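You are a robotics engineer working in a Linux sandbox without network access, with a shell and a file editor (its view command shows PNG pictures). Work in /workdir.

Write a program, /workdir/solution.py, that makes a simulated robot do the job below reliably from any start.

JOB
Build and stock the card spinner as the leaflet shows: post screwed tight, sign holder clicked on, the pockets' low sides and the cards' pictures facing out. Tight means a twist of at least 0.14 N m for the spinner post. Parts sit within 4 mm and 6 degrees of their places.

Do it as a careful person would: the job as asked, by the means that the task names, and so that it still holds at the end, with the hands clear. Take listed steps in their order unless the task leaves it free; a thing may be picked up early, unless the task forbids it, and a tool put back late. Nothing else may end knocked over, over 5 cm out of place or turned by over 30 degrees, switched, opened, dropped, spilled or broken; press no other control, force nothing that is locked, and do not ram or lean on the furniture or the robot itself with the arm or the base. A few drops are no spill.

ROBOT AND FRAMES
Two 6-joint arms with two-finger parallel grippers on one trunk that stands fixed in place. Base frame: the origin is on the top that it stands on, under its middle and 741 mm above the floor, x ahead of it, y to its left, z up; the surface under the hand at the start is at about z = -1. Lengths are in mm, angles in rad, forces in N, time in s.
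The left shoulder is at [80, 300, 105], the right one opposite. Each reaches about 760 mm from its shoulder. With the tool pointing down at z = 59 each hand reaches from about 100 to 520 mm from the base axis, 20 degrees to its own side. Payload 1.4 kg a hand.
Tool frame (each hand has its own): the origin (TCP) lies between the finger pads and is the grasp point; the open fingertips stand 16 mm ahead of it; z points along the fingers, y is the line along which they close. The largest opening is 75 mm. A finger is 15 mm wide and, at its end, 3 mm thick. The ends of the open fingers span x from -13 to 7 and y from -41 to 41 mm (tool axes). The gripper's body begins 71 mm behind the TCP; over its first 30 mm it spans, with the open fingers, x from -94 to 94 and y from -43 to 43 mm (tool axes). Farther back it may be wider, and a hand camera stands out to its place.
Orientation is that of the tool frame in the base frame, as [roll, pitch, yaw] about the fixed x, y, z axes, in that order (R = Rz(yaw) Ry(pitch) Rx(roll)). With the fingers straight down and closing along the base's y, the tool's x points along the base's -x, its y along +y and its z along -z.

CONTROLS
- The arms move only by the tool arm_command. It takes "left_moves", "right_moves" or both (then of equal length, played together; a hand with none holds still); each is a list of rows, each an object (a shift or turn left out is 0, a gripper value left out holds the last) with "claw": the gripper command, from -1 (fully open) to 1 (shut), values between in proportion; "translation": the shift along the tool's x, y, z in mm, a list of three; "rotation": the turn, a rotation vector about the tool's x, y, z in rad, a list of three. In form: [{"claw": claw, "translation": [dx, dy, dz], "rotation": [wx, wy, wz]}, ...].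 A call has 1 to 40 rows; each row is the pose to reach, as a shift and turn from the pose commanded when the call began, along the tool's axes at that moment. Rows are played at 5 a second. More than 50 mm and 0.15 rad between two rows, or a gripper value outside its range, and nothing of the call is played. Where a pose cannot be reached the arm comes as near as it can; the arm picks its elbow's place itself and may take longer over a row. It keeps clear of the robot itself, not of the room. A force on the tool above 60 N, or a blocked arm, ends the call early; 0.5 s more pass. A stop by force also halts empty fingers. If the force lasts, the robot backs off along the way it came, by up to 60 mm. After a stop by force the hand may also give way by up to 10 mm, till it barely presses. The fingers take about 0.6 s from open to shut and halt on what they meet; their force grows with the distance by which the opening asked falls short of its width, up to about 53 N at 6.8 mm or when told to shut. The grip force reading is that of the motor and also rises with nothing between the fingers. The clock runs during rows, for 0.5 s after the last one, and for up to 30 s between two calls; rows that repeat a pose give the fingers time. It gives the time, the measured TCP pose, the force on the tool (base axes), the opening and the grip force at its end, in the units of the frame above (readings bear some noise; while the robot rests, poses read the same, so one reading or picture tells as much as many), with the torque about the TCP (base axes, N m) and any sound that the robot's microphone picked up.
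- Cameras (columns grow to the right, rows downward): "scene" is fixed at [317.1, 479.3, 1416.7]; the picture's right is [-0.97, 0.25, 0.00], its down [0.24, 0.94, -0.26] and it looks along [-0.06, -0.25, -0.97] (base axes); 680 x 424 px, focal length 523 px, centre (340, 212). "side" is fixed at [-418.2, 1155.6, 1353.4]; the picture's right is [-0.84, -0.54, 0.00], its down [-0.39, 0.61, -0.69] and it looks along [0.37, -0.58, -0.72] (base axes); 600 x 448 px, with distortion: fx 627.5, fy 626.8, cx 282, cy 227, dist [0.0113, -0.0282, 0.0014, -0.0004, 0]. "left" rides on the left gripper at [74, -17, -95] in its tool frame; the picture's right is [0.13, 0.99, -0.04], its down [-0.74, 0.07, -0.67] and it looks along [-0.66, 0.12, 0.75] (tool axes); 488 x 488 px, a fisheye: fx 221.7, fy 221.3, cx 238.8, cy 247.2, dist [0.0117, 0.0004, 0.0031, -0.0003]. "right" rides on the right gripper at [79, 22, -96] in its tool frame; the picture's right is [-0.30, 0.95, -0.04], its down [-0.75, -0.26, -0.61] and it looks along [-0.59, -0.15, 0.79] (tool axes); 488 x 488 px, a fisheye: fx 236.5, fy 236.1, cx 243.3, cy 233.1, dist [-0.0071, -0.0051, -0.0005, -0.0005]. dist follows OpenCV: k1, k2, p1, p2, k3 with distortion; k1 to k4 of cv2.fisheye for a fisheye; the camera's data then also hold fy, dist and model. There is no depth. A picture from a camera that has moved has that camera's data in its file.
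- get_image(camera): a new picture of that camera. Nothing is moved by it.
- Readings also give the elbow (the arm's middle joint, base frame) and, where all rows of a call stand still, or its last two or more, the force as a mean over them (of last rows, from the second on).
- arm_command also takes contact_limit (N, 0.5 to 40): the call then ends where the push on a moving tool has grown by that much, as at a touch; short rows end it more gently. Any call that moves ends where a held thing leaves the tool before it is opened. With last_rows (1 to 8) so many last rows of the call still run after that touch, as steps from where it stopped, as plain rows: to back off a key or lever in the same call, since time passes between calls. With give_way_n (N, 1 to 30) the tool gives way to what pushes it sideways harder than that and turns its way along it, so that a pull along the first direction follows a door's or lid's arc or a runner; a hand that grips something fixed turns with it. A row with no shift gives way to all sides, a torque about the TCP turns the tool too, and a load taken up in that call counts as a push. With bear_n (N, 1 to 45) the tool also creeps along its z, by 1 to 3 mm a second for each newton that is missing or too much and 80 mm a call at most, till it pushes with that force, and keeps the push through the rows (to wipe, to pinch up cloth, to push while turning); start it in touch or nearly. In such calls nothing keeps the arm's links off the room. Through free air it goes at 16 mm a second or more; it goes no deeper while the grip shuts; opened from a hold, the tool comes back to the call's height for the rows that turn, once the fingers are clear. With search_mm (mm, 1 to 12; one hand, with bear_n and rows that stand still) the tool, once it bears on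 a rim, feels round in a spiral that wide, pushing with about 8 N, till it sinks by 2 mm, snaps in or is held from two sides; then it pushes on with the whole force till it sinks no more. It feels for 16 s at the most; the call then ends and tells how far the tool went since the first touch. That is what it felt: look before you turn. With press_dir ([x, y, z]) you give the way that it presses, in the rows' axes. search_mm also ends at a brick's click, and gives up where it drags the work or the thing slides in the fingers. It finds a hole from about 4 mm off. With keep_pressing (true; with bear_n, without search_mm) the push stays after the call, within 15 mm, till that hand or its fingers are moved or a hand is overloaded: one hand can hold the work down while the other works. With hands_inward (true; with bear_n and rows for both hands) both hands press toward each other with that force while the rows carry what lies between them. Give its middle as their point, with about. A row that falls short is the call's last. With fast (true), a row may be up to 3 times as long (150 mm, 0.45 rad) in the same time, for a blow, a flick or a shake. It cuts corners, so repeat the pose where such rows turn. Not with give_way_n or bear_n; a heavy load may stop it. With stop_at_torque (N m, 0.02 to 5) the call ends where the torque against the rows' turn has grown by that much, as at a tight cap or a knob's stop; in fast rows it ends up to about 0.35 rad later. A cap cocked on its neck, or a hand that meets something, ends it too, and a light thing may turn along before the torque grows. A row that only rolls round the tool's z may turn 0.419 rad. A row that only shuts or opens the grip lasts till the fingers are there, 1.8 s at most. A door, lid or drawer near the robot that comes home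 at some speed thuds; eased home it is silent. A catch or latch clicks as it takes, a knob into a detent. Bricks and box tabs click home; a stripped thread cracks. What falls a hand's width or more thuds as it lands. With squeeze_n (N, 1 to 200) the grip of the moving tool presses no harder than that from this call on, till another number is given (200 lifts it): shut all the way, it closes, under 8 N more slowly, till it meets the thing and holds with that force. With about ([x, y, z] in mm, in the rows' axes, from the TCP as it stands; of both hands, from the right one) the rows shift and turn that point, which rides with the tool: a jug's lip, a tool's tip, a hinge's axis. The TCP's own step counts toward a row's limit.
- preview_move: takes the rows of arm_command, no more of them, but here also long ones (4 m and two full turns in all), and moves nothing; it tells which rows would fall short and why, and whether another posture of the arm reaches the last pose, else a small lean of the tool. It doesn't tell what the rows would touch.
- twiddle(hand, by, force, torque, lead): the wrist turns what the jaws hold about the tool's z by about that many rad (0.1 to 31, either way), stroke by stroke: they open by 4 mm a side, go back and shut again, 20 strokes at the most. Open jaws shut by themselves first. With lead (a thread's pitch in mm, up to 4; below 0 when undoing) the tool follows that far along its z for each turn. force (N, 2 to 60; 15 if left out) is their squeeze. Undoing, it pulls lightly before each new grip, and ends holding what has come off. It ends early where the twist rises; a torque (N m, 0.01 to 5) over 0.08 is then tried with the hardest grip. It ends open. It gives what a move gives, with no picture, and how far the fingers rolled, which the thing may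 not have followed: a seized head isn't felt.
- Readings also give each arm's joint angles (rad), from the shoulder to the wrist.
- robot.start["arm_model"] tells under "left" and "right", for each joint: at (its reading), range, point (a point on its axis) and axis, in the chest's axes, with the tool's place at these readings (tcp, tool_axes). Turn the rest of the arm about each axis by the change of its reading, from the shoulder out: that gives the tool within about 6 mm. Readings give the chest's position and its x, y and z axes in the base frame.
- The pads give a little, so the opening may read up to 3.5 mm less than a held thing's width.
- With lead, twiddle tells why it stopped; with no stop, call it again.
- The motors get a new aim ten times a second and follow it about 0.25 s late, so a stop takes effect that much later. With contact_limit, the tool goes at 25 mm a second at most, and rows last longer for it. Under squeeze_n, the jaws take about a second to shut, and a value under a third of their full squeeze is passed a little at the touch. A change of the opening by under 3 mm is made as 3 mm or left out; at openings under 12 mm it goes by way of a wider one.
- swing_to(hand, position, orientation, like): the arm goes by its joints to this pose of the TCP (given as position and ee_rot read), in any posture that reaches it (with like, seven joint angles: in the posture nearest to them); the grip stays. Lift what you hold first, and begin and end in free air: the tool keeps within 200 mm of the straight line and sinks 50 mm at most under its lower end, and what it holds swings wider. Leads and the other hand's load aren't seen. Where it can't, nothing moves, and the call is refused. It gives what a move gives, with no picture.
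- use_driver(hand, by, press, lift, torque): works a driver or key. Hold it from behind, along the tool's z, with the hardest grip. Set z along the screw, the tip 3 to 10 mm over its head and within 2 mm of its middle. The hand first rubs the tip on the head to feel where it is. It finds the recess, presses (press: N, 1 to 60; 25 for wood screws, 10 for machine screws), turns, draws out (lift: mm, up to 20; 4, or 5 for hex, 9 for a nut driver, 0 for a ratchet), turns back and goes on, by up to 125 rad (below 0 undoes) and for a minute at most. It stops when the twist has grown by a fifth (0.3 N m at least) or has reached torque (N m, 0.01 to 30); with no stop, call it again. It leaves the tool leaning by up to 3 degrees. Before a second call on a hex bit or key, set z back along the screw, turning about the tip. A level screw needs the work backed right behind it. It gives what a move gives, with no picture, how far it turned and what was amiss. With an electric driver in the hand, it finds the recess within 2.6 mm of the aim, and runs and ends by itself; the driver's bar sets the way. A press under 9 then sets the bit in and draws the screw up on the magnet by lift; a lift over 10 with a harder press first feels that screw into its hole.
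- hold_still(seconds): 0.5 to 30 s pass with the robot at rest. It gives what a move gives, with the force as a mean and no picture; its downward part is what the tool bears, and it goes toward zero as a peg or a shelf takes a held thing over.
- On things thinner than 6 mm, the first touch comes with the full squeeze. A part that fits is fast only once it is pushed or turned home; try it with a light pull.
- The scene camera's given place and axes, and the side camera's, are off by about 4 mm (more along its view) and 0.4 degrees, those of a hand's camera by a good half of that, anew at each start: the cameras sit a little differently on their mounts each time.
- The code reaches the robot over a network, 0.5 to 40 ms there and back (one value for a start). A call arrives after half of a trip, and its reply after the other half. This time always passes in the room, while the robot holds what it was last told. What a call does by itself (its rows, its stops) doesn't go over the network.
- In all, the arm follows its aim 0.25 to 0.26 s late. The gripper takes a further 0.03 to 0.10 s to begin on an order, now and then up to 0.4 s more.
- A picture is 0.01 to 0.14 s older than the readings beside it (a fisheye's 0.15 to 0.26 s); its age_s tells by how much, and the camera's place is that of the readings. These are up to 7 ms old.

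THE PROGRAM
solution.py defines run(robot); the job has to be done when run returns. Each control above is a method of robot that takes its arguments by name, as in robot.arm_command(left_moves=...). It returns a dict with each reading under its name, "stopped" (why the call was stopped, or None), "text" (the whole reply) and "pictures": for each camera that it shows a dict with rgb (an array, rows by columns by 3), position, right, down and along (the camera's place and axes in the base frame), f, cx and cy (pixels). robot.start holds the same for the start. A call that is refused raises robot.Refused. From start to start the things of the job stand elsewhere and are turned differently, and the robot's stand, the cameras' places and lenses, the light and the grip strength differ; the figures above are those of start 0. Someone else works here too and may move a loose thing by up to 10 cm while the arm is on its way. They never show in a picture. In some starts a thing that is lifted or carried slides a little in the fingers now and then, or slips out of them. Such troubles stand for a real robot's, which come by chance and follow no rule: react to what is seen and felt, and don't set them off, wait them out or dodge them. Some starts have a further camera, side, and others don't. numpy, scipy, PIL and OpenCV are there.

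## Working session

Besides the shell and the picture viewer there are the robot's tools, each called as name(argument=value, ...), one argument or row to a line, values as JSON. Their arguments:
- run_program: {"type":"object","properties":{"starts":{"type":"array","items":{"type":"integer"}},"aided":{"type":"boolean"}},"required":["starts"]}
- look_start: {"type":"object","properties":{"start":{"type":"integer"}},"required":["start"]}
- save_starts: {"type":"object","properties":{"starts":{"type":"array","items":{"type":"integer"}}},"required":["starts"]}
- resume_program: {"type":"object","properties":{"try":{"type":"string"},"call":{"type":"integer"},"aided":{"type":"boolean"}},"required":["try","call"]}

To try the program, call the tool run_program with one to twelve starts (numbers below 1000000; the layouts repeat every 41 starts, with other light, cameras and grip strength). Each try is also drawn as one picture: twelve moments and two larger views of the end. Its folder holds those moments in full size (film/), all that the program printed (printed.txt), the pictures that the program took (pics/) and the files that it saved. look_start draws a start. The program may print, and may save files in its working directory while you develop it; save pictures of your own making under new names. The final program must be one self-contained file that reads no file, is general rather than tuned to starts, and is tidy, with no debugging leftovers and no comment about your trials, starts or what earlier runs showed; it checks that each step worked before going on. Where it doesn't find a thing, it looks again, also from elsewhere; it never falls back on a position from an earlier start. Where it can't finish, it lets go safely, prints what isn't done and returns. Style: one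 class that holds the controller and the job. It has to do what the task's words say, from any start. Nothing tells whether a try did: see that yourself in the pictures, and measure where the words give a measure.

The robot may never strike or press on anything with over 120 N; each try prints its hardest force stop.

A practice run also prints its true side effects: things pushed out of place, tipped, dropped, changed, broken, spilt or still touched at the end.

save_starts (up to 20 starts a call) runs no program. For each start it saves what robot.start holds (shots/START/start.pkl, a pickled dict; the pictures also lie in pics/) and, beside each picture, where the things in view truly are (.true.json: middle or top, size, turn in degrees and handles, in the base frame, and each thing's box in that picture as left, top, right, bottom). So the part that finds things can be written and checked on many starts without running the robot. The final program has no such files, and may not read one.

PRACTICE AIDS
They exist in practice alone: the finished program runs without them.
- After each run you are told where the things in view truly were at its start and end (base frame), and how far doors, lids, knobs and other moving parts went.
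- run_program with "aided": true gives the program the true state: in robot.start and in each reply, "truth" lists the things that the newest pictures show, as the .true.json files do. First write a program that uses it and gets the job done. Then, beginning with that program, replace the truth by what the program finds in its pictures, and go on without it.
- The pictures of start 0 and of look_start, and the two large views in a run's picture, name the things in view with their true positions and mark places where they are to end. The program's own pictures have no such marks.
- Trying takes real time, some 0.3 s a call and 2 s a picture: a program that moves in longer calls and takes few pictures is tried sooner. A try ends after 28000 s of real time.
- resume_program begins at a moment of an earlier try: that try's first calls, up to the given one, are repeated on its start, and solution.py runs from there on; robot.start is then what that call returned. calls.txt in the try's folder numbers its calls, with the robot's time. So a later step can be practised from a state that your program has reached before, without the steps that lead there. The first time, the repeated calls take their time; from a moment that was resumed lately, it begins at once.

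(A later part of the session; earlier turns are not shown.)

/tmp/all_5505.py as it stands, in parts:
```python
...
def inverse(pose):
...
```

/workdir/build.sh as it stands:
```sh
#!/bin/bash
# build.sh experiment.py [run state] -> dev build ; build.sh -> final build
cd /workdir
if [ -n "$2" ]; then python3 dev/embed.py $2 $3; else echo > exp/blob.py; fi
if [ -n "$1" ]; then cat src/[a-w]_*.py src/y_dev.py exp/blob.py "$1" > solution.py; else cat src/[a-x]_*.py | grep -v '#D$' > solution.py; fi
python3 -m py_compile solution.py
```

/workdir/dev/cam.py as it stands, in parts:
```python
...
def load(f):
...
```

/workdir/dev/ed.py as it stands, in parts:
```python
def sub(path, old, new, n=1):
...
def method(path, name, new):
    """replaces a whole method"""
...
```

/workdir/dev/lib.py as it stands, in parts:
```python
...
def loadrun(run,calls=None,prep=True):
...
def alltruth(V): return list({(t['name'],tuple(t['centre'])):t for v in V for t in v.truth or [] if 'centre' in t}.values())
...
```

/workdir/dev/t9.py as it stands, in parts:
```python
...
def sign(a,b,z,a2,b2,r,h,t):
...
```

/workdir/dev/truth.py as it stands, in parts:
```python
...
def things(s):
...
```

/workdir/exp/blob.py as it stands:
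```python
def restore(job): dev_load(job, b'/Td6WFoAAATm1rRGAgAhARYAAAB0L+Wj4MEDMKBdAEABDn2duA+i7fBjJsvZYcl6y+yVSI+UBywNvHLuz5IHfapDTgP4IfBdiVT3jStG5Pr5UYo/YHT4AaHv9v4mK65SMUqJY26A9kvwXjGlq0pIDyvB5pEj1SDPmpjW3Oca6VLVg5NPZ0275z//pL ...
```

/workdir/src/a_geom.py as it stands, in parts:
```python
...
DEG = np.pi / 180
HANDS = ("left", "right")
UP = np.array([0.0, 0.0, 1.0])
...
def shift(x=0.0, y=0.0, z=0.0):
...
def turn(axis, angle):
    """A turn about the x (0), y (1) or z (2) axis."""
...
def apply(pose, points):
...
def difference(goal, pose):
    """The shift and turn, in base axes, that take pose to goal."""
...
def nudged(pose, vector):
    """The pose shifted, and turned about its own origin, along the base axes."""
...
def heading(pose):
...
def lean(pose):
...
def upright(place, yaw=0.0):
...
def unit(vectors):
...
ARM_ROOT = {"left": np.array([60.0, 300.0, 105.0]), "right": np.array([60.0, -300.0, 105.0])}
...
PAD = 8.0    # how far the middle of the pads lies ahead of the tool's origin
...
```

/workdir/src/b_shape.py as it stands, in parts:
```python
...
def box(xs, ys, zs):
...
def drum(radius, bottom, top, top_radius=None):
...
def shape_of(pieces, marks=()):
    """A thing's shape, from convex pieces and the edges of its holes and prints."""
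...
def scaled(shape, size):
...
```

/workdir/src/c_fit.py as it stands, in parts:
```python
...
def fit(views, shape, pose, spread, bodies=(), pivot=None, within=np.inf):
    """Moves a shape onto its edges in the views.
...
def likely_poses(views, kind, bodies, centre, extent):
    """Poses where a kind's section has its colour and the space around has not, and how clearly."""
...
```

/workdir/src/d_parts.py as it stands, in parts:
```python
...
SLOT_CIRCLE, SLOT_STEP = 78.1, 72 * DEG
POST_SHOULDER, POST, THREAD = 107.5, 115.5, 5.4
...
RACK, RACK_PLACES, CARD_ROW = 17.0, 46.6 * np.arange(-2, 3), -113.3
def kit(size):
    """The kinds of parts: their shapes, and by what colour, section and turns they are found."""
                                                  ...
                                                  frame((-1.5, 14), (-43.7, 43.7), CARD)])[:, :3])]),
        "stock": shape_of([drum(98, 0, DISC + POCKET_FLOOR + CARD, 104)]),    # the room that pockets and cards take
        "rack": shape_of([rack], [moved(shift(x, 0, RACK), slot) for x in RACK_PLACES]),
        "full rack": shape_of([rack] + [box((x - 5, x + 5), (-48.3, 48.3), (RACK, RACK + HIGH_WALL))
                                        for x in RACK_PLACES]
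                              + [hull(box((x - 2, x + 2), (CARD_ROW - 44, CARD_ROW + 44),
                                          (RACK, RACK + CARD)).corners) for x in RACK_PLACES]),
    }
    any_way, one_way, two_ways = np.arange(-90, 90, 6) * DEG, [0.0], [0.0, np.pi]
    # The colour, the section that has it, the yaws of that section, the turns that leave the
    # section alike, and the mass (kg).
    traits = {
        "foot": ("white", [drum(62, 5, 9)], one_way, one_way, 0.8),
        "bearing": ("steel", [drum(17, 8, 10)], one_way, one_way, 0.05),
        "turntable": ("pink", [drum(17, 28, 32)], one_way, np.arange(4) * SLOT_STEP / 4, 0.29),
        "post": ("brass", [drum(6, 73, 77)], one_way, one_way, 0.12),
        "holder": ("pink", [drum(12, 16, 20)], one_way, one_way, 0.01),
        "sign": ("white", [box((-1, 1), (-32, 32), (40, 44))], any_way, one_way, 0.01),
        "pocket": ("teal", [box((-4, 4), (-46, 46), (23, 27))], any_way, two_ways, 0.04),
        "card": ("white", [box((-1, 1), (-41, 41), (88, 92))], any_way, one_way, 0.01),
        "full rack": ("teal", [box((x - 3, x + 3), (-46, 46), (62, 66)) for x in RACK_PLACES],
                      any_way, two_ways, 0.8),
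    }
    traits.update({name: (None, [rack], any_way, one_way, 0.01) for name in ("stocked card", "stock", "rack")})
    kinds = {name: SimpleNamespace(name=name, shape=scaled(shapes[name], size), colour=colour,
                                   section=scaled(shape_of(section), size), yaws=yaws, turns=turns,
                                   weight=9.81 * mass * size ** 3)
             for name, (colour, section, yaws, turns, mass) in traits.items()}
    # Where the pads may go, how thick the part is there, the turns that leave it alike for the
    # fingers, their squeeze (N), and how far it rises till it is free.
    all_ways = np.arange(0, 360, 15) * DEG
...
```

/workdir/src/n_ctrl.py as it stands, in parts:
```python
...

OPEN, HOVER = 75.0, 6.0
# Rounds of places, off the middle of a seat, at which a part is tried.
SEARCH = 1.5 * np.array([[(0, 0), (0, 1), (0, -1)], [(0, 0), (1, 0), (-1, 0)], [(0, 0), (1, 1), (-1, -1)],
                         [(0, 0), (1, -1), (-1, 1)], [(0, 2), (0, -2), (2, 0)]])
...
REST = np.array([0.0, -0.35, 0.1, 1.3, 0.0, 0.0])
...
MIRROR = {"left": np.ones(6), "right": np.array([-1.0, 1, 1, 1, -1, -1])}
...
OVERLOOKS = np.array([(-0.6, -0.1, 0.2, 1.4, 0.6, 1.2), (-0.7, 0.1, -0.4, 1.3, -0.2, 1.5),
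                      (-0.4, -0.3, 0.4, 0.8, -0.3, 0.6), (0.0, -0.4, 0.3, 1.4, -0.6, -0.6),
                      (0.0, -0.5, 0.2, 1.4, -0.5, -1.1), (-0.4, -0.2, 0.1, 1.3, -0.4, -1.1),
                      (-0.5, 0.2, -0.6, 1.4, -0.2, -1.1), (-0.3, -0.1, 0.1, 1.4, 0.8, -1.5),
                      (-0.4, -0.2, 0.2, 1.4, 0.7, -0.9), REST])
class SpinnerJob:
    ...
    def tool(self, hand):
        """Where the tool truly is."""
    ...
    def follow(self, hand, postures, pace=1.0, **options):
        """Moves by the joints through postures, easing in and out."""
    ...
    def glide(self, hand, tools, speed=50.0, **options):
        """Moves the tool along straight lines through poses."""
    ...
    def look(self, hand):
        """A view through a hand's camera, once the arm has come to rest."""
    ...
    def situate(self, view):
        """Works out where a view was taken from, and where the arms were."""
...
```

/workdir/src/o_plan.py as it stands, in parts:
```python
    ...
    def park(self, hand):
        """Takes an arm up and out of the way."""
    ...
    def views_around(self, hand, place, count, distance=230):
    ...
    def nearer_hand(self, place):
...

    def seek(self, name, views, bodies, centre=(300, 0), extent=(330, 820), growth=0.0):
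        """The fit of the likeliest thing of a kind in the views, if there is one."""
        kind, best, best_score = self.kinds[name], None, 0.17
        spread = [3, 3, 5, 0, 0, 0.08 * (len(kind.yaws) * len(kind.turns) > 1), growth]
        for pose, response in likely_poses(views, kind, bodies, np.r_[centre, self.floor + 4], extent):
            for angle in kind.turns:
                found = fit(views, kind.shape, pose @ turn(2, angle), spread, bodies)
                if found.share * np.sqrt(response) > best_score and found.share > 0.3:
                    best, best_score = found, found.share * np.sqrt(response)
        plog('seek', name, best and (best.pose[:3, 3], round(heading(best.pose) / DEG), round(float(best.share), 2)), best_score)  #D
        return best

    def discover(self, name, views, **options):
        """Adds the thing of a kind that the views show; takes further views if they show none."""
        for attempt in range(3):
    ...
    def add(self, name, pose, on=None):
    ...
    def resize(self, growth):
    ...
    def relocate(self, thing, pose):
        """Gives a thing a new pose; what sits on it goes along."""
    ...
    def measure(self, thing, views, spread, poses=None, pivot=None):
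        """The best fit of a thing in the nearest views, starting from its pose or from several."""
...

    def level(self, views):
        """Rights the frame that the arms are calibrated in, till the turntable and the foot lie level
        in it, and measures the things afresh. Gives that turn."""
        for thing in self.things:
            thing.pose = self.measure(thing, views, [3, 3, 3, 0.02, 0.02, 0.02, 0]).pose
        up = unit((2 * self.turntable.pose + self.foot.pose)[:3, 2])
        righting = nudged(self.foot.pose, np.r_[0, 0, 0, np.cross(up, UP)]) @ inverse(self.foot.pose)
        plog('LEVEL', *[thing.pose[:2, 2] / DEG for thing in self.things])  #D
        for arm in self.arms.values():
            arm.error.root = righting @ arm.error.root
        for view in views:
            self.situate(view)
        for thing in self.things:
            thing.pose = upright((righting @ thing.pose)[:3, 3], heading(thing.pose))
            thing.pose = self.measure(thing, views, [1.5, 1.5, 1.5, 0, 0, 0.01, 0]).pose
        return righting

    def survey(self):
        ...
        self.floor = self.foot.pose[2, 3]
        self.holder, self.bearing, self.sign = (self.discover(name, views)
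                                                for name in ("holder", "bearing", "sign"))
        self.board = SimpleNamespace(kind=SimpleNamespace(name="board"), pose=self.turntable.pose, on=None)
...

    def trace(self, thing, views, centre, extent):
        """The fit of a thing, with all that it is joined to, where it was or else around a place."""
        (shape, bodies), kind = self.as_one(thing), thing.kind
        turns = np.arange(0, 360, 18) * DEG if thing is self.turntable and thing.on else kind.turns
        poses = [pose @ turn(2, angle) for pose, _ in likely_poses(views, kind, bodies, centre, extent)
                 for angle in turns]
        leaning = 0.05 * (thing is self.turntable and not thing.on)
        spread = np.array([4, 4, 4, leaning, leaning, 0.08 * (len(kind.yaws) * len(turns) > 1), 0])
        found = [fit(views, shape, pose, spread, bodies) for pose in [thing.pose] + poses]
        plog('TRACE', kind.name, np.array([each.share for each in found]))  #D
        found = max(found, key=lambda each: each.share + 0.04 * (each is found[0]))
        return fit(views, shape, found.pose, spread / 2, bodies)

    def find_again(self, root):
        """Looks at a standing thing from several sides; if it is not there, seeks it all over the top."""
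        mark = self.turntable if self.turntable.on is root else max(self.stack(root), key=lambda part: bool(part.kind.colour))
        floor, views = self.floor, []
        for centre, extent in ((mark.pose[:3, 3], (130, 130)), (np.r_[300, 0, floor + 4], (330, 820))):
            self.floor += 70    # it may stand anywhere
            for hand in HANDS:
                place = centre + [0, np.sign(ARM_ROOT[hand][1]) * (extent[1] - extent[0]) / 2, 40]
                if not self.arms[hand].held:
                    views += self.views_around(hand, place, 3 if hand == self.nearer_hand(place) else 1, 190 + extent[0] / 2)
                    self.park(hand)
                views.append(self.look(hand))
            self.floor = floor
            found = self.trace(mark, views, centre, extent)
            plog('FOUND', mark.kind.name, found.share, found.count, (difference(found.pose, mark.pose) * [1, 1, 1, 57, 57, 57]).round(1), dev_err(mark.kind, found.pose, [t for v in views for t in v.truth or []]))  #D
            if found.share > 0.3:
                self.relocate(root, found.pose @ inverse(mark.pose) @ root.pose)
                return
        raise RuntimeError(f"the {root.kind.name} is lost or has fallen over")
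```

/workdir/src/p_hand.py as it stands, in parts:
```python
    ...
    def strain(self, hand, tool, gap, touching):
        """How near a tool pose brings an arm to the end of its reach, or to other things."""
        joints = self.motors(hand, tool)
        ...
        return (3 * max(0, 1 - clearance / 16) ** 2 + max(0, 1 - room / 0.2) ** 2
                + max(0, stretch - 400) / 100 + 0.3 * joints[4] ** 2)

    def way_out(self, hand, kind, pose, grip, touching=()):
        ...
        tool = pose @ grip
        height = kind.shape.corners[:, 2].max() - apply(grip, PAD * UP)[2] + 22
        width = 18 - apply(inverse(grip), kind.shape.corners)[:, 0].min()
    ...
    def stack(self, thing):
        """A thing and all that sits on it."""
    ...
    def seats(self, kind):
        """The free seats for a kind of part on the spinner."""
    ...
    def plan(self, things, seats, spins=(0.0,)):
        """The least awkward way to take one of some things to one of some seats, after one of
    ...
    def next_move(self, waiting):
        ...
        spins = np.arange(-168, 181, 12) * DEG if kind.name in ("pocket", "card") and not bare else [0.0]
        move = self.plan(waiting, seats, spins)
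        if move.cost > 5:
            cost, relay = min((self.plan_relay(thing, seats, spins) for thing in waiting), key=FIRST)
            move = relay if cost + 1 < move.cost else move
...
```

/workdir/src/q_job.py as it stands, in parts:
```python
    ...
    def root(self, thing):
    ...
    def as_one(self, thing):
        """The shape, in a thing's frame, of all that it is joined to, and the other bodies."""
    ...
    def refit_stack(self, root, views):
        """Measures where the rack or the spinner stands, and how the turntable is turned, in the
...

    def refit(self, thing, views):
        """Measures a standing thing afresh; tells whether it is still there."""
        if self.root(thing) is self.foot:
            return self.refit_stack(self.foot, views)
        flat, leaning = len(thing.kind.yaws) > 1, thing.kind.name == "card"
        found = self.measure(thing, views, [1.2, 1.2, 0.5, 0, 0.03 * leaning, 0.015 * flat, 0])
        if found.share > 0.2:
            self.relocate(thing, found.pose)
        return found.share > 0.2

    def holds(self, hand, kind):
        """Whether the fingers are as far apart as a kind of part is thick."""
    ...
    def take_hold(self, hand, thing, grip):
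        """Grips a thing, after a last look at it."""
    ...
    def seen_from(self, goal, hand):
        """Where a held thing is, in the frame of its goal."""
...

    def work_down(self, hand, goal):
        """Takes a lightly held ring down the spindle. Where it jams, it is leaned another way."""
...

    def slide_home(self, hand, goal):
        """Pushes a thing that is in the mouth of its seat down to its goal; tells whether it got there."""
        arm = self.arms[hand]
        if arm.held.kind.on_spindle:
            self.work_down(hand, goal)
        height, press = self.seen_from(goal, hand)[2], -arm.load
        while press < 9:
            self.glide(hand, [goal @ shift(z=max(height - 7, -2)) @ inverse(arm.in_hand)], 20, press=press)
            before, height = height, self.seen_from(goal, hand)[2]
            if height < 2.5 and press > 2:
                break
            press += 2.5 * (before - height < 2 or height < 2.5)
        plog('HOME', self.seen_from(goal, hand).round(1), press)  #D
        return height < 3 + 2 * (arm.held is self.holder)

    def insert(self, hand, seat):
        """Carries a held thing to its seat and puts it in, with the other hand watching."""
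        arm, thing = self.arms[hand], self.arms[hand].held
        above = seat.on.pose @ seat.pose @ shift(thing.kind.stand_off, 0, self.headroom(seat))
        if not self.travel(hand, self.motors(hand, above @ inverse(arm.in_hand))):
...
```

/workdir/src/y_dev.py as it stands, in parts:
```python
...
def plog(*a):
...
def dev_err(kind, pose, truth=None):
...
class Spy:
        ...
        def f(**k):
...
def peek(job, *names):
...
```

View /workdir/dev/v.png

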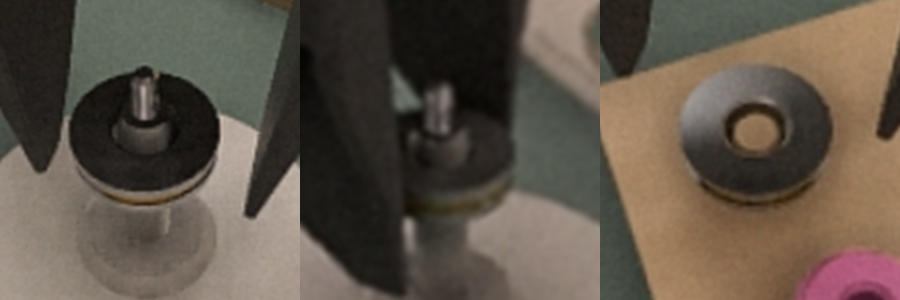

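```bash
cd /workdir && dev/seg 031_start191 140 158 120; dev/seg 028_start131 138 153 120
```

```text
 140 l enter 2 372.8 47.4 75.9 lag -0.6 0.5 2.3 F 2 -1 1 gap 32.4 39.4
 141 l enter 2 373.3 47 73.4 lag -0.3 0.6 2.8 F 1 1 0 gap 32.4 39
 142 l enter 2 373.7 46.7 70.4 lag 0 0.1 2.8 F -2 0 0 gap 32.4 38.8
 143 l enter 2 374 46.4 70 lag 0.3 -0.2 5.4 F -1 1 3 gap 32.4 39.3
 144 l enter 2 374.6 46.2 67.8 lag 0.7 -0.7 6.2 F -1 1 2 gap 32.4 38.5
PECK bearing -0.7 -0.5 1 1 40.3 aim 36.29 mouth 46.71
 145 l slide_home 2 374.3 46.2 66.1 lag 0.6 -0.5 7.5 F -2 2 2 gap 32.9 8.3
 146 l slide_home 2 374.1 46.4 65.6 lag 0.3 -0.4 8.6 F -2 1 5 gap 32.9 8.2
 147 l slide_home 16 375.2 47.1 64.3 lag 0.9 -0.2 1.9 F -1 0 -1 gap 32.4 32.9
ROCK 38.09 0.02 1.82 36.68
 148 l slide_home 4 374.4 46.8 59.7 lag 0.4 -0.2 3.3 F 1 -2 6 gap 32.9 8.7
 149 l slide_home 4 374.1 47.1 56.6 lag 0.3 0.2 6.1 F -1 2 7 gap 32.9 9
 150 l slide_home 2 374.1 47.1 53.3 lag 0.4 0.4 5.9 F -2 0 6 gap 32.9 8.1
 151 l slide_home 2 374.2 47 50.7 lag 0.2 0.1 6.5 F -1 0 6 gap 32.9 8.4
 152 l slide_home 2 374.3 46.9 48.1 lag 0.4 0.1 6.6 F -1 1 6 gap 32.9 8.5
 153 l slide_home 2 374.3 46.9 46.2 lag 0.4 0.1 7.3 F 0 0 7 gap 32.9 8.2
 154 l slide_home 16 375 46.2 45.1 lag 0.6 -1.2 2.2 F 3 -3 2 gap 32.4 32.2
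ROCK 18.62 0.82 1.45 17.48
 155 l slide_home 4 373.1 46.5 36.9 lag -0.3 0.3 -0 F 1 0 5 gap 32.9 8
 156 l slide_home 5 372.7 46.7 28.3 lag -0.7 0.6 0.7 F 0 -1 6 gap 32.9 8.3
HOME -0.1 -0.7 0.8 7.16
 157 l let_go<carry_out 3 373.6 45.9 29.5 lag 0.2 -0.1 1.7 F -1 1 0 gap 32.9 8.4
 158 l let_go<carry_out 1 373.7 45.7 29.8 lag -0.5 -1.1 0.9 F 3 -3 2 gap 32.9 8.4
 138 l enter 2 315.9 216.8 91.9 lag -0.5 -1.2 2.5 F 1 -1 0 gap 32.2 37.9
 139 l enter 2 316.1 217.3 87.9 lag -0.1 -0.4 1.6 F -2 0 -1 gap 32.2 36.8
 140 l enter 2 316.4 217.2 84.2 lag 0.1 -1.4 0.9 F -1 0 0 gap 32.2 36.7
 141 l enter 2 315.3 217.4 81.2 lag -0.6 -0.7 0.8 F 1 0 0 gap 32.2 38
 142 l enter 2 314.9 217.6 79.1 lag -0.8 0.2 1.7 F 0 0 1 gap 32.2 37.2
 143 l enter 2 315.8 217.6 77.5 lag 0.1 0.2 3.1 F 2 1 1 gap 32.2 37.3
 144 l enter 2 316.2 218.2 75.9 lag 0.3 0.3 4.5 F 0 1 4 gap 32.2 37.2
PECK bearing -0.1 0.7 -1.1 0.8 39.6 aim 36.63 mouth 46.99
 145 l slide_home 2 316.3 218.2 75.7 lag 0.2 0.1 8.3 F 0 2 5 gap 32.5 8.2
 146 l slide_home 2 316.4 218.2 73.7 lag 0.6 0.6 6.5 F -1 2 8 gap 32.5 7.8
 147 l slide_home 2 316.4 218.5 72.4 lag 0.3 0.3 7.2 F -3 2 9 gap 32.5 7.8
 148 l slide_home 2 316.4 218.6 69.2 lag 0.5 0.6 5.3 F 0 0 9 gap 32.9 5.4
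 149 l slide_home 2 316.7 219.2 65.3 lag 0.9 1.7 4.6 F 2 -1 11 gap 33.2 7.2
 150 l slide_home 2 316.5 218.8 61.7 lag 0.5 0.5 4.9 F 0 1 10 gap 32.9 5.3
 151 l slide_home 2 316.6 218.8 60.5 lag 0.6 0.8 7.4 F -2 2 13 gap 32.9 5.5
HOME -1.6 1.4 24.2 9.66
 152 l let_go<carry_out 3 316.3 217.7 61.4 lag 0.3 -0.2 8.3 F -1 2 6 gap 32.9 5.4
 153 l let_go<carry_out 1 316.2 217.8 61.7 lag 0.1 0.5 3.1 F 0 0 1 gap 32.9 5.3
```

```bash
cd /workdir && python3 - <<'E'
import sys,re; sys.path.insert(0,'/workdir/dev')
from ed import *
s=open('src/q_job.py').read()
a=s.index('    def work_down');b=s.index('    def slide_home');open('src/q_job.py','w').write(s[:a]+s[b:])
method('q_job.py','slide_home','''    def slide_home(self, hand, goal):
        """Pushes a thing that is in the mouth of its seat down to its goal; tells whether it got there.
        On the spindle it is held lightly, and turned a little where it binds."""
        arm, binds = self.arms[hand], 0
        height, press, on_spindle = self.seen_from(goal, hand)[2], -arm.load, arm.held.kind.on_spindle
        while press < 9:
            lower = goal @ shift(z=max(height - 7, -2)) @ turn(2, 12 * DEG * np.sin(2 * binds))
            self.glide(hand, [lower @ inverse(arm.in_hand)], 20, press=press, **{"squeeze_n": 11} if on_spindle else {})
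            before, height = height, self.seen_from(goal, hand)[2]
            if height < 2.5 and press > 2:
                break
            if on_spindle and before - height < 3.5 and height > 4 and binds < 5:
                binds += 1
                plog('ROCK', height, self.seen_from(goal, hand))  #D
            elif before - height < 2 or height < 2.5:
                press += 2.5
        plog('HOME', self.seen_from(goal, hand).round(1), press)  #D
        return height < 3 + 2 * (arm.held is self.holder)
''')
E
cat > exp/e11.py <<'E'
def experiment(job):
    restore(job); b = job.bearing; h = 'left'; arm = job.arms[h]
    job.take_hold(h, b, inverse(arm.in_hand)); peek(job, 'bearing')
    goal = upright((job.foot.pose @ b.kind.seats[0])[:3, 3], heading(b.pose))
    job.slide_home(h, goal); peek(job, 'bearing')
E
./build.sh exp/e11.py 031_start204 bearing1
```

```text
031_start204 call 219
```

resume_program(
  try="031_start204",
  call=219,
  aided=true,
)

```text
start 204: the program ran to its end; ended at 381 s after 16 calls; force stops 0; side effects: sp bearing is still touched; picture: runs/037_start204/film.png
truly, at the start (base frame, mm): thrust bearing middle [49.0, 505.0, 8.0], turned -131.0 degrees; spinner turntable middle [70.0, 656.0, 21.0], turned 165.0 degrees; oval sign middle [194.0, 572.0, 33.0], turned -59.0 degrees; card pocket middle [146.0, 147.0, 35.0], turned 106.0 degrees; sleeved greeting middle [178.0, 47.0, 66.0], turned -74.0 degrees; card pocket middle [188.0, 158.0, 35.0], turned 106.0 degrees; sleeved greeting middle [219.0, 59.0, 66.0], turned -74.0 degrees; card pocket middle [229.0, 170.0, 35.0], turned -73.0 degrees; sleeved greeting middle [261.0, 70.0, 66.0], turned -74.0 degrees; card pocket middle [270.0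, 182.0, 35.0], turned 106.0 degrees; sleeved greeting middle [302.0, 82.0, 66.0], turned -74.0 degrees; card pocket middle [312.0, 194.0, 35.0], turned 106.0 degrees; sleeved greeting middle [343.0, 94.0, 66.0], turned -74.0 degrees; spinner post middle [123.0, 553.0, 57.0], turned 46.0 degrees; sign holder middle [97.0, 524.0, 17.0], turned 11.0 degrees; card spinner leaflet middle [446.0, 366.0, 128.0], turned -82.0 degrees
truly, at the end (base frame, mm): thrust bearing middle [247.0, 396.0, 19.0], turned -140.0 degrees; spinner turntable middle [70.0, 656.0, 21.0], turned 165.0 degrees; oval sign middle [194.0, 572.0, 33.0], turned -59.0 degrees; card pocket middle [146.0, 147.0, 35.0], turned 106.0 degrees; sleeved greeting middle [178.0, 47.0, 66.0], turned -74.0 degrees; card pocket middle [188.0, 158.0, 35.0], turned 106.0 degrees; sleeved greeting middle [219.0, 59.0, 66.0], turned -74.0 degrees; card pocket middle [229.0, 170.0, 35.0], turned -73.0 degrees; sleeved greeting middle [261.0, 70.0, 66.0], turned -74.0 degrees; card pocket middle [270.0, 182.0, 35.0], turned 106.0 degrees; sleeved greeting middle [302.0, 82.0, 66.0], turned -74.0 degrees; card pocket middle [312.0, 194.0, 35.0], turned 106.0 degrees; sleeved greeting middle [343.0, 94.0, 66.0], turned -74.0 degrees; spinner post middle [123.0, 553.0, 57.0], turned 46.0 degrees; sign holder middle [97.0, 524.0, 17.0], turned 11.0 degrees; spinner foot middle [247.0, 396.0, 35.0], turned -109.0 degrees
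```

```bash
cd /workdir && dev/cl $(ls runs | tail -1) 260 | tail -n +5
```

```text
 227 l move_fingers<take_hold 4 242.6 398.8 65.2 lag 0.2 0.8 0.9 F 0 0 0 Tz 0 gap 33.1 36.3
TRUE bearing 247 396 54 -151 3
 229 l slide_home 4 243 398.3 64.9 lag 0.4 0.8 8.5 F 0 1 8 Tz -0.01 gap 33.4 12.9
ROCK 33.12 0.02 0.26 33.12
 230 l slide_home 4 241.9 398.8 55.4 lag -0.1 0.6 -0.7 F 0 1 0 Tz -0.01 gap 33.4 13.4
 231 l slide_home 5 241.9 398.7 48.2 lag -0 0.5 1.7 F -1 1 0 Tz 0.01 gap 33.4 13.3
 232 l slide_home 4 242.1 398.5 39.4 lag 0.1 0.3 0.1 F -1 0 0 Tz 0.01 gap 33.4 13.1
 233 l slide_home 5 242.3 398.4 31.4 lag -0.1 1.1 0.9 F 0 1 1 Tz 0.03 gap 33.4 13
 234 l slide_home 2 241.9 398.3 29.9 lag -0.5 0.9 2 F 0 0 6 Tz -0.01 gap 33.4 13
HOME -0.7 -0.1 -1.9 2.5
TRUE bearing 247 396 19 -140 0
```

```bash
cd /workdir && grep -n "^def " src/a_geom.py src/b_shape.py | cut -d: -f3- | tr '\n' ' '; sed -n '/^def lean/,/^$/p;/^def upright/,/^$/p;/^def heading/,/^$/p;/^def hand_pose/,/^$/p;/^def nudged/,/^$/p;/^def difference/,/^$/p' src/a_geom.py; grep -E "^seek|world (bearing|holder|sign|post|turn|foot)" runs/031_start198/trace.txt | cut -c1-150; grep -h "^seek bearing" runs/031*/trace.txt runs/028*/trace.txt | awk '{print $(NF-1), $NF}' | tr '\n' ';'; cat dev/world.py
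```

```text
def shift(x=0.0, y=0.0, z=0.0): def turn(axis, angle): def to_pose(vector): def to_vector(pose): def apply(pose, points): def difference(goal, pose): def nudged(pose, vector): def heading(pose): def lean(pose): def upright(place, yaw=0.0): def hand_pose(place, yaw, pitch): def wrap(angle, period=2 * np.pi): def norm(vectors): def unit(vectors): def eased(rows): def chain(hand, joints): def forward(hand, joints): def solve(hand, pose): def joint_room(joints): def give(hand, joints): def sag(hand, joints, load=0.0): def camera_pose(picture): def lens_of(picture): def project(lens, points): def sight_lines(lens, pixels): def match_views(views): def sight_line_misses(cameras, matches): def arm_error(hand, values): def true_pose(hand, joints, error): def calibrate(views, matches): def stroke(start, end, spacing=2.5): def rim(radius, height, count=None): def frame(xs, ys, height): def moved(pose, edges): def hull(corners, edges=(), flank=None): def box(xs, ys, zs): def drum(radius, bottom, top, top_radius=None): def bounded(corners, **fields): def shape_of(pieces, marks=()): def scaled(shape, size): def joined(bodies): def distance_to(shape, points): def hidden(points, eye, bodies): def outline(shape, eye): def finger(side): def gripper(tool, gap): def finger_balls(): def arm_balls(hand, joints, gap, mount): def self_clearance(hand, middles, radii): def arm_bodies(hand, joints, gap, root): def difference(goal, pose):
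    """The shift and turn, in base axes, that take pose to goal."""
    return np.r_[goal[:3, 3] - pose[:3, 3], to_vector(goal @ inverse(pose))[3:]]

def nudged(pose, vector):
    """The pose shifted, and turned about its own origin, along the base axes."""
    result = to_pose(np.r_[0, 0, 0, vector[3:6]]) @ pose
    result[:3, 3] = pose[:3, 3] + vector[:3]
    return result

def heading(pose):
    return np.arctan2(pose[1, 0], pose[0, 0])

def lean(pose):
    return np.arccos(np.clip(pose[2, 2], -1, 1))

def upright(place, yaw=0.0):
    return shift(*place) @ turn(2, yaw)

def hand_pose(place, yaw, pitch):
    """A tool pose whose fingers point down, and by the pitch toward the yaw's direction."""
    return upright(place, yaw) @ turn(1, np.pi - pitch)

seek turntable (array([374.07, 391.99,  -2.36]), 23, 0.73) 0.67
seek foot (array([388.83,  27.44,  -8.43]), 0, 0.57) 0.54
seek full rack (array([ 306.82, -185.85,   -8.59]), -1, 0.45) 0.35
seek post (array([368.45, 177.99,  -1.82]), 0, 0.6) 0.5
seek holder (array([329.97, 231.69,  -0.24]), 0, 0.49) 0.31
seek bearing (array([ 250.8 , -473.42,   -7.7 ]), 0, 0.35) 0.2
seek sign (array([398.05, 178.02,   0.93]), 8, 0.51) 0.35
  world turntable [373.1 391.6  -0.5] 23 err [-3.9  1.6 -3.3] yaw 0 tilt 0.0/0
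  world foot [387.5  27.8  -7.6] 0 err [-3.5  1.8 -1.6] tilt 0.0/0
  world post [366.7 178.   -0.5] 0 err [-3.3  2.  -3.6] tilt 0.0/0
  world holder [330.  231.7  -0.2] 0 err [-4.   1.7 -2.9] tilt 0.0/0
  world bearing [ 250.8 -473.4   -7.7] 0 err [-189.2 -741.4   -6.1] tilt 0.0/18
  world sign [398.  178.    0.9] 8 err [-3.   2.  -2.2] yaw 1 tilt 0.0/0
0.63) 0.49;0.59) 0.47;0.61) 0.42;0.71) 0.51;0.65) 0.5;0.67) 0.53;0.63) 0.52;0.76) 0.59;0.58) 0.44;0.35) 0.2;0.74) 0.56;0.51) 0.37;0.66) 0.47;0.63) 0.46;0.69) 0.49;0.63) 0.46;0.69) 0.52;0.68) 0.48;0.65) 0.46;0.66) 0.47;from lib import *
from truth import things,start
NAMES={'spinner foot':'foot','thrust bearing':'bearing','spinner turntable':'turntable','spinner post':'post','sign holder':'holder','oval sign':'sign','card pocket':'pocket','sleeved greeting':'card'}
def trueworld(s):
    job=SpinnerJob(SimpleNamespace(start=start(s)));T=things(s)
    if s+41<60:
        T2=things(s+41);dz=np.median([a['centre'][2]-b['centre'][2] for a in T for b in T2 if a['name']==b['name'] and a['name'] in NAMES])
        for t in T2:
            if t['name'] in NAMES and not any(u['name']==t['name'] and (norm(np.subtract(u['centre'],t['centre'])[:2])<25 or t['name'] not in('card pocket','sleeved greeting')) for u in T): t['centre'][2]+=dz;T.append(t)
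    c=[t for t in T if t['name']=='sleeved greeting'];tt=[t for t in T if t['name']=='spinner turntable']
    size=max(c[0]['size'])/120.5*1.01 if c else max(tt[0]['size'])/201
    job.resize(size/job.size-1);job.pockets=[];job.cards=[]
    for t in T:
        n=NAMES.get(t['name'])
        if not n: continue
        k=job.kinds[n];pose=upright(t['centre'],(t['yaw']-90)*DEG)@turn(1,-4*DEG*(n=='card'))@shift(*-k.shape.middle);th=job.add(n,pose)
        if n in('pocket','card'): getattr(job,n+'s').append(th)
        else: setattr(job,n,th)
    for h in HANDS: job.arms[h].mount=inverse(job.arms[h].read)@camera_pose(job.reply['pictures'][h]);job.arms[h].aim=job.arms[h].joints=PARKED
    if not hasattr(job,'foot'): job.foot=job.add('foot',upright(pickle.load(open('/workdir/dev/feet.pkl','rb'))[s]))
    job.floor=job.foot.pose[2,3];job.rack=SimpleNamespace(pose=job.cards[0].pose@turn(2,np.pi));job.mark_bounds(np.array([[3000,0,100.]]))
    return job
def fullworld(s):
    job=trueworld(s);z=job.size
    if not all(hasattr(job,n) for n in('bearing','turntable','post','holder','sign')) or len(job.cards)<5: return None
    R=upright(np.mean([c.pose[:3,3] for c in job.cards],0),heading(job.cards[0].pose)+np.pi)@shift(0,-z*CARD_ROW,-z*RACK)
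    if len(job.pockets)==5: R[:2,3]=np.mean([c.pose[:2,3] for c in job.pockets],0)
    job.rack=job.add('rack',R)
    for t in job.cards+job.pockets: t.on=job.rack
    for h in HANDS: job.arms[h].aim=job.berth(h)
    job.board=SimpleNamespace(pose=job.turntable.pose,kind=SimpleNamespace(name='board'))
    return job
```

```bash
cd /workdir && python3 - <<'E'
import sys,re; sys.path.insert(0,'/workdir/dev')
from ed import *
sub('d_parts.py','''    any_way, one_way, two_ways = np.arange(-90, 90, 6) * DEG, [0.0], [0.0, np.pi]
    # The colour, the section that has it, the yaws of that section, the turns that leave the
    # section alike, and the mass (kg).
    traits = {
        "foot": ("white", [drum(62, 5, 9)], one_way, one_way, 0.8),
        "bearing": ("steel", [drum(17, 8, 10)], one_way, one_way, 0.05),
        "turntable": ("pink", [drum(17, 28, 32)], one_way, np.arange(4) * SLOT_STEP / 4, 0.29),
        "post": ("brass", [drum(6, 73, 77)], one_way, one_way, 0.12),
        "holder": ("pink", [drum(12, 16, 20)], one_way, one_way, 0.01),
        "sign": ("white", [box((-1, 1), (-32, 32), (40, 44))], any_way, one_way, 0.01),
        "pocket": ("teal", [box((-4, 4), (-46, 46), (23, 27))], any_way, two_ways, 0.04),
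        "card": ("white", [box((-1, 1), (-41, 41), (88, 92))], any_way, one_way, 0.01),
        "full rack": ("teal", [box((x - 3, x + 3), (-46, 46), (62, 66)) for x in RACK_PLACES],
                      any_way, two_ways, 0.8),
    }
    traits.update({name: (None, [rack], any_way, one_way, 0.01) for name in ("stocked card", "stock", "rack")})
    kinds = {name: SimpleNamespace(name=name, shape=scaled(shapes[name], size), colour=colour,
                                   section=scaled(shape_of(section), size), yaws=yaws, turns=turns,
                                   weight=9.81 * mass * size ** 3)
             for name, (colour, section, yaws, turns, mass) in traits.items()}
''','''    shapes["fallen post"] = shapes["post"]
    any_way, one_way, two_ways = np.arange(-90, 90, 6) * DEG, [0.0], [0.0, np.pi]
    level, reversible = [np.eye(4)], [turn(2, angle) for angle in two_ways]
    leans = [turn(2, yaw) @ turn(1, 14 * DEG) for yaw in np.arange(0, 360, 60) * DEG]
    fallen = [way @ shift(0, size * POST / 2, 9) @ turn(0, np.pi / 2) for way in reversible]
    # The colour, the section that has it, the yaws of that section, the attitudes in which the
    # part shows such a section, and the mass (kg).
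    traits = {
        "foot": ("white", [drum(62, 5, 9)], one_way, level, 0.8),
        "bearing": ("steel", [drum(17, 8, 10)], one_way, level + leans, 0.05),
        "turntable": ("pink", [drum(17, 28, 32)], one_way, [turn(2, i * SLOT_STEP / 4) for i in range(4)], 0.29),
        "post": ("brass", [drum(6, 73, 77)], one_way, level, 0.12),
        "fallen post": ("brass", [box((-5, 5), (-48, 48), (7, 11))], any_way, fallen, 0.12),
        "holder": ("pink", [drum(12, 16, 20)], one_way, level, 0.01),
        "sign": ("white", [box((-1, 1), (-32, 32), (40, 44))], any_way, level, 0.01),
        "pocket": ("teal", [box((-4, 4), (-46, 46), (23, 27))], any_way, reversible, 0.04),
        "card": ("white", [box((-1, 1), (-41, 41), (88, 92))], any_way, level, 0.01),
        "full rack": ("teal", [box((x - 3, x + 3), (-46, 46), (62, 66)) for x in RACK_PLACES],
                      any_way, reversible, 0.8),
    }
    traits.update({name: (None, [rack], any_way, level, 0.01) for name in ("stocked card", "stock", "rack")})
    kinds = {name: SimpleNamespace(name=name, shape=scaled(shapes[name], size), colour=colour,
                                   section=scaled(shape_of(section), size), yaws=yaws, attitudes=attitudes,
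                                   weight=9.81 * mass * size ** 3)
             for name, (colour, section, yaws, attitudes, mass) in traits.items()}
''')
method('o_plan.py','seek','''    def seek(self, name, views, bodies, centre=(300, 0), extent=(330, 820), growth=0.0):
        """The fit of the likeliest thing of a kind in the views, if there is one."""
        kind, best, best_score = self.kinds[name], None, 0.17
        turning = 0.08 * (len(kind.yaws) * len(kind.attitudes) > 1)
        for pose, response in likely_poses(views, kind, bodies, np.r_[centre, self.floor + 4], extent):
            for attitude in kind.attitudes if 0.75 * np.sqrt(response) > best_score else ():
                leaning = 0.07 * (lean(attitude) > DEG)
                found = fit(views, kind.shape, pose @ attitude, [3, 3, 5, leaning, leaning, turning, growth], bodies, pose)
                score = found.share * np.sqrt(response) * (1 - leaning)
                if score > best_score and found.share > 0.3:
                    best, best_score = found, score
        plog('seek', name, best and (best.pose[:3, 3], round(heading(best.pose) / DEG), round(lean(best.pose) / DEG), round(float(best.share), 2)), best_score)  #D
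        return best
''')
method('o_plan.py','level','''    def level(self, views):
        """Rights the frame that the arms are calibrated in, till most things stand upright in it,
        and measures them afresh. Gives that turn."""
        for thing in self.things:
            thing.pose = self.measure(thing, views, [3, 3, 3, 0.02, 0.02, 0.02, 0]).pose
        up = unit(np.median([thing.pose[:3, 2] for thing in self.things], 0))
        righting = nudged(self.foot.pose, np.r_[0, 0, 0, np.cross(up, UP)]) @ inverse(self.foot.pose)
        plog('LEVEL', *[thing.pose[:2, 2] / DEG for thing in self.things])  #D
        for arm in self.arms.values():
            arm.error.root = righting @ arm.error.root
        for view in views:
            self.situate(view)
        for thing in self.things:
            thing.pose = righted(righting @ thing.pose)
            thing.pose = self.measure(thing, views, [1.5, 1.5, 1.5, 0, 0, 0.01, 0]).pose
        return righting
''')
sub('a_geom.py','''def hand_pose(''','''def righted(pose):
    """The pose stood upright, unless it clearly leans."""
    return upright(pose[:3, 3], heading(pose)) if lean(pose) < 2 * DEG else pose


def hand_pose(''')
E
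cat > dev/t26.py <<'E'
from lib import *
for run in sys.argv[1:]:
    d=loadrun(run,calls=(0,113));job=d['job'];st=pickle.load(open(f'/workdir/runs/{run}/state_survey.pkl','rb'));V=d['views']
    job.size=st['size'];job.kinds=kit(job.size);job.floor=st['floor']
    B=[(job.kinds[t.kind.name].shape,t.pose) for t in st['things'] if t.kind.name not in('bearing','sign')]
    t=time.time();f=job.seek('bearing',V,B);print(time.time()-t,apply(f.pose,job.kinds['bearing'].shape.middle),[(t['centre'],t['tilt']) for t in alltruth(V) if 'bearing' in t['name']])
E
cd dev; python3 t26.py 031_start198 031_start204 031_start186
```

```text
seek bearing (array([435.38, 269.66,  -4.58]), 58, 17, 0.44) 0.23
13.240315914154053 [436.71 269.73  -0.2 ] [([440.0, 268.0, 3.0], 18)]
seek bearing (array([ 44.39, 505.96,   2.7 ]), 0, 0, 0.53) 0.37
5.241329193115234 [ 44.39 505.96   7.33] [([49.0, 505.0, 8.0], 0)]
seek bearing (array([253.09, 140.07,   5.09]), 0, 0, 0.6) 0.49
6.016144275665283 [253.09 140.07   9.77] [([255.0, 143.0, 12.0], 0)]
```

```bash
cd /workdir && python3 - <<'E'
import sys,re; sys.path.insert(0,'/workdir/dev')
from ed import *
method('o_plan.py','seek','''    def seek(self, kind, views, bodies, centre, extent, growth=0.0):
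        """The fit of the likeliest thing of a kind around a place, if the views show one."""
        best, best_score, turning = None, 0.17, 0.08 * (len(kind.yaws) * len(kind.attitudes) > 1)
        for pose, response in likely_poses(views, kind, bodies, centre, extent):
            for attitude in kind.attitudes if 0.75 * np.sqrt(response) > best_score else ():
                leaning = 0.07 * (lean(attitude) > DEG)
                found = fit(views, kind.shape, pose @ attitude, [3, 3, 5, leaning, leaning, turning, growth], bodies, pose)
                score = found.share * np.sqrt(response) * (1 - leaning)
                if score > best_score and found.share > 0.3:
                    best, best_score = found, score
        plog('seek', kind.name, best and (best.pose[:3, 3], round(heading(best.pose) / DEG), round(lean(best.pose) / DEG), round(float(best.share), 2)), best_score)  #D
        return best
''')
method('o_plan.py','discover','''    def discover(self, name, views, beside=None, growth=0.0):
        """Adds the thing of a kind that the views show, beside another thing or else anywhere;
        takes further views if they show none."""
        areas = [(beside.pose[:3, 3], (200, 200))] if beside else []
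        for attempt in range(3):
            for area in areas + [(np.r_[TOP_MIDDLE, self.floor + 4], TOP_EXTENT)]:
                if found := self.seek(self.kinds[name], views, self.bodies(), *area, growth):
                    self.resize(found.growth)
                    return self.add(name, righted(found.pose))
            for hand in HANDS:
                for posture in OVERLOOKS[attempt::3]:
                    self.follow(hand, [REST, (0.7 * posture + 0.3 * REST) * MIRROR[hand]])
                    views.append(self.look(hand))
                self.follow(hand, [REST])
        raise RuntimeError(f"the {name} was not found")
''')
sub('o_plan.py','(self.discover(name, views)\n','(self.discover(name, views, self.post)\n')
sub('n_ctrl.py','OPEN, HOVER = 75.0, 6.0\n','OPEN, HOVER = 75.0, 6.0\nTOP_MIDDLE, TOP_EXTENT = (300, 0), (330, 820)    # the part of the top that the hands reach\n')
method('o_plan.py','trace','''    def trace(self, thing, views, centre, extent):
        """The fit of a thing, with all that it is joined to, where it was or else around a place."""
        shape, bodies = self.as_one(thing)
        kind = SimpleNamespace(**{**vars(thing.kind), "shape": shape})
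        if thing is self.turntable and thing.on:
            kind.attitudes = [turn(2, angle * DEG) for angle in range(0, 360, 18)]
        leaning = 0.04 * (kind.name in ("bearing", "turntable") and not thing.on)
        spread = np.array([4, 4, 4, leaning, leaning, 0.08 * (len(kind.yaws) * len(kind.attitudes) > 1), 0])
        found = [fit(views, shape, thing.pose, spread, bodies)]
        for each in [kind] + [self.kinds["fallen post"]] * (thing is self.post):
            found += filter(None, [self.seek(each, views, bodies, centre, extent)])
        plog('TRACE', kind.name, np.array([each.share for each in found]))  #D
        best = max(found, key=lambda each: each.share + 0.04 * (each is found[0]))
        return fit(views, shape, best.pose, spread / 2, bodies)
''')
method('o_plan.py','find_again','''    def find_again(self, root):
        """Looks at a thing on the top from several sides; if it is not there, seeks it all over the top."""
        mark = self.turntable if self.turntable.on is root else max(self.stack(root), key=lambda part: bool(part.kind.colour))
        floor, views = self.floor, []
        height = floor + 4 + mark.pose[2, 3] - root.pose[2, 3]
        for middle, extent in ((mark.pose[:2, 3], (130, 130)), (TOP_MIDDLE, TOP_EXTENT)):
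            self.floor += 70    # it may stand anywhere
            for hand in HANDS:
                place = np.r_[middle, height] + [0, np.sign(ARM_ROOT[hand][1]) * (extent[1] - extent[0]) / 2, 40]
                if not self.arms[hand].held:
                    views += self.views_around(hand, place, 3 if hand == self.nearer_hand(place) else 1, 190 + extent[0] / 2)
                    self.park(hand)
                views.append(self.look(hand))
            self.floor = floor
            found = self.trace(mark, views, np.r_[middle, height], extent)
            plog('FOUND', mark.kind.name, found.share, found.count, (difference(found.pose, mark.pose) * [1, 1, 1, 57, 57, 57]).round(1), dev_err(mark.kind, found.pose, [t for v in views for t in v.truth or []]))  #D
            if found.share > 0.3:
                self.relocate(root, righted(found.pose @ inverse(mark.pose) @ root.pose))
                return
        raise RuntimeError(f"the {root.kind.name} is lost or has fallen over")
''')
sub('p_hand.py','''                + max(0, stretch - 400) / 100 + 0.3 * joints[4] ** 2)''','''                + max(0, stretch - 400) / 100 + 0.3 * joints[4] ** 2 + 30 * max(0, abs(tool[2, 1]) - 0.1))''')
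sub('p_hand.py','''        """How near a tool pose brings an arm to the end of its reach, or to other things."""''','''        """How near a tool pose brings an arm to the end of its reach, or to other things, and how
        much lower it takes one finger than the other."""''')
sub('p_hand.py','''kind.shape.corners[:, 2].max() - apply(grip, PAD * UP)[2] + 22''','''apply(pose, kind.shape.corners)[:, 2].max() - apply(tool, PAD * UP)[2] + 22''')
sub('p_hand.py','''        move = self.plan(waiting, seats, spins)
        if move.cost > 5:''','''        move = self.plan(waiting, seats, spins)
        move.cost += 20 * (lean(waiting[0].pose) > 1)    # what has fallen over is stood up first
        if move.cost > 5:''')
method('q_job.py','refit','''    def refit(self, thing, views):
        """Measures a resting thing afresh, unless it is hidden; tells whether it may still be there."""
        if self.root(thing) is self.foot:
            return self.refit_stack(self.foot, views)
        flat, leaning = len(thing.kind.yaws) > 1 or lean(thing.pose) > 1, thing.kind.name == "card"
        stand = upright(thing.pose[:3, 3], heading(thing.pose))
        found = self.measure(thing, views, [1.2, 1.2, 0.5, 0, 0.03 * leaning, 0.015 * flat, 0], pivot=stand)
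        if found.share > 0.2:
            self.relocate(thing, found.pose)
        return found.share > 0.2 or found.count < 30
''')
E
grep -n "\.turns" src/*.py dev/*.py; grep -n "^PAD\|PAD =" src/*.py; cat > dev/t27.py <<'E'
from world import *
D=[]
for s in range(41):
    T={t['name']:np.array(t['centre']) for t in things(s) if 'centre' in t}
    if 'spinner post' in T: D.append([abs(T[n]-T['spinner post'])[:2].max() if n in T else 0 for n in('sign holder','thrust bearing','oval sign')])
print(np.sort(D,0)[-4:])
E
cd dev; python3 t27.py; ./seg 031_start200 660 690 150 | grep -v anchor | head -30
```

```text
dev/t12.py:11:            f=max((fit(V,K[n].shape,p@turn(2,a),[4,4,3,0,0,.05,0] if 'rack' in n else [3,3,4,0,0,.08*(len(K[n].yaws)+len(K[n].turns)>2),0]) for a in K[n].turns),key=lambda f:f.share)
src/a_geom.py:120:PAD = 8.0    # how far the middle of the pads lies ahead of the tool's origin
[[ 71. 123.  75.]
 [ 79. 123.  79.]
 [109. 131.  82.]
 [119. 131.  83.]]
 660 l let_go<spin 1 306.7 318.9 88.2 lag 2 -0.6 1.7 F 1 0 1 gap 3 36.2
 661 l let_go<spin 1 306.6 318.7 88.7 lag 0.6 -0.4 1.1 F -1 0 1 gap 3 35.7
 662 l move_fingers<let_go 4 306.4 318.5 88.7 lag 0.5 -0.6 1.1 F 0 -1 0 gap 17 0
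 663 l let_go 6 306.5 318.4 119.5 lag 2 -1 -1.5 F 0 -1 -1 gap 17 0.1
stack 665 0.58 0.58 820 moved -0.4 0.4 0.3 1.4 err -2.3 0.6 -0.4 yaw 0 tilt 0.0/0
 666 l follow<travel 21 172.5 444.4 313 lag 2.4 -0.9 -0.6 F 1 0 -2 gap 17 0.1
STATE pocket3s 666
MOVE pocket left 0.18 to turntable pitch 16 -4 0 46 call 666
 667 l follow<travel 19 242.1 171.6 99 lag 2.2 -0.9 1.6 F -1 1 -1 gap 17 0
fit 75 pocket 669 share 0.69 174 d 0.3 0.1 -0.1 -0 0 -0.3 err -2.2 0.1 -0.3 yaw 0 tilt 0.0/0
 settle -1.9 0.6 -2.8 1 -0.9 1.2 bias -1.9 0.6 -2.8
 672 l take_hold 6 240.6 172.1 67 lag 2.4 -1.1 3.6 F -1 0 1 gap 17 0
 settle 0 -0.2 -0.5 bias -1.9 0.6 -2.8
 674 l move_fingers<take_hold 4 239.4 172.4 61.1 lag 1.7 0.1 1.7 F 0 0 0 gap 3 36.1
 675 l lift 6 238.6 172.4 82.1 lag 0.4 -1.1 -1.1 F 0 1 -1 gap 3 36.3
MISHAP there is no way for the pocket call 675
STATE mishap675 675
 676 r move_fingers<recover 4 243.6 -299 312.2 lag 2.2 0.4 -0.2 F 0 0 0 gap 75 0.1
 679 r follow<travel 22 283.2 -8.2 196.1 lag -0.2 -1.4 1.7 F -2 -1 -1 gap 75 0
 682 r follow<travel 22 244 -298.7 312.1 lag 2.6 0.7 -0.3 F 0 1 -1 gap 75 0
TRACE turntable 0.66 0.49 0.39 0.33 0.23 0.26 0.3 0.29 0.21 0.42 0.31 0.36 0.46 0.66 0.51 0.37 0.5 0.52 0.6 0.38 0.43
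FOUND turntable 0.66 621 0.4 -0.9 -0.6 -0 0 0.2 err -2 -0.3 -1 yaw 0 tilt 0.0/0
STATE pocket3 684
MOVE pocket left 1.48 to turntable pitch 16 -4 0 45 call 684
MISHAP there is no way for the pocket call 684
STATE mishap684 684
 685 r move_fingers<recover 4 244 -298.8 312 lag 2.6 0.6 -0.4 F 1 1 -1 gap 75 0.2
 688 r follow<travel 18 354.9 21.3 194 lag -0.7 -1.8 1.8 F -3 -2 0 gap 75 0.1
```

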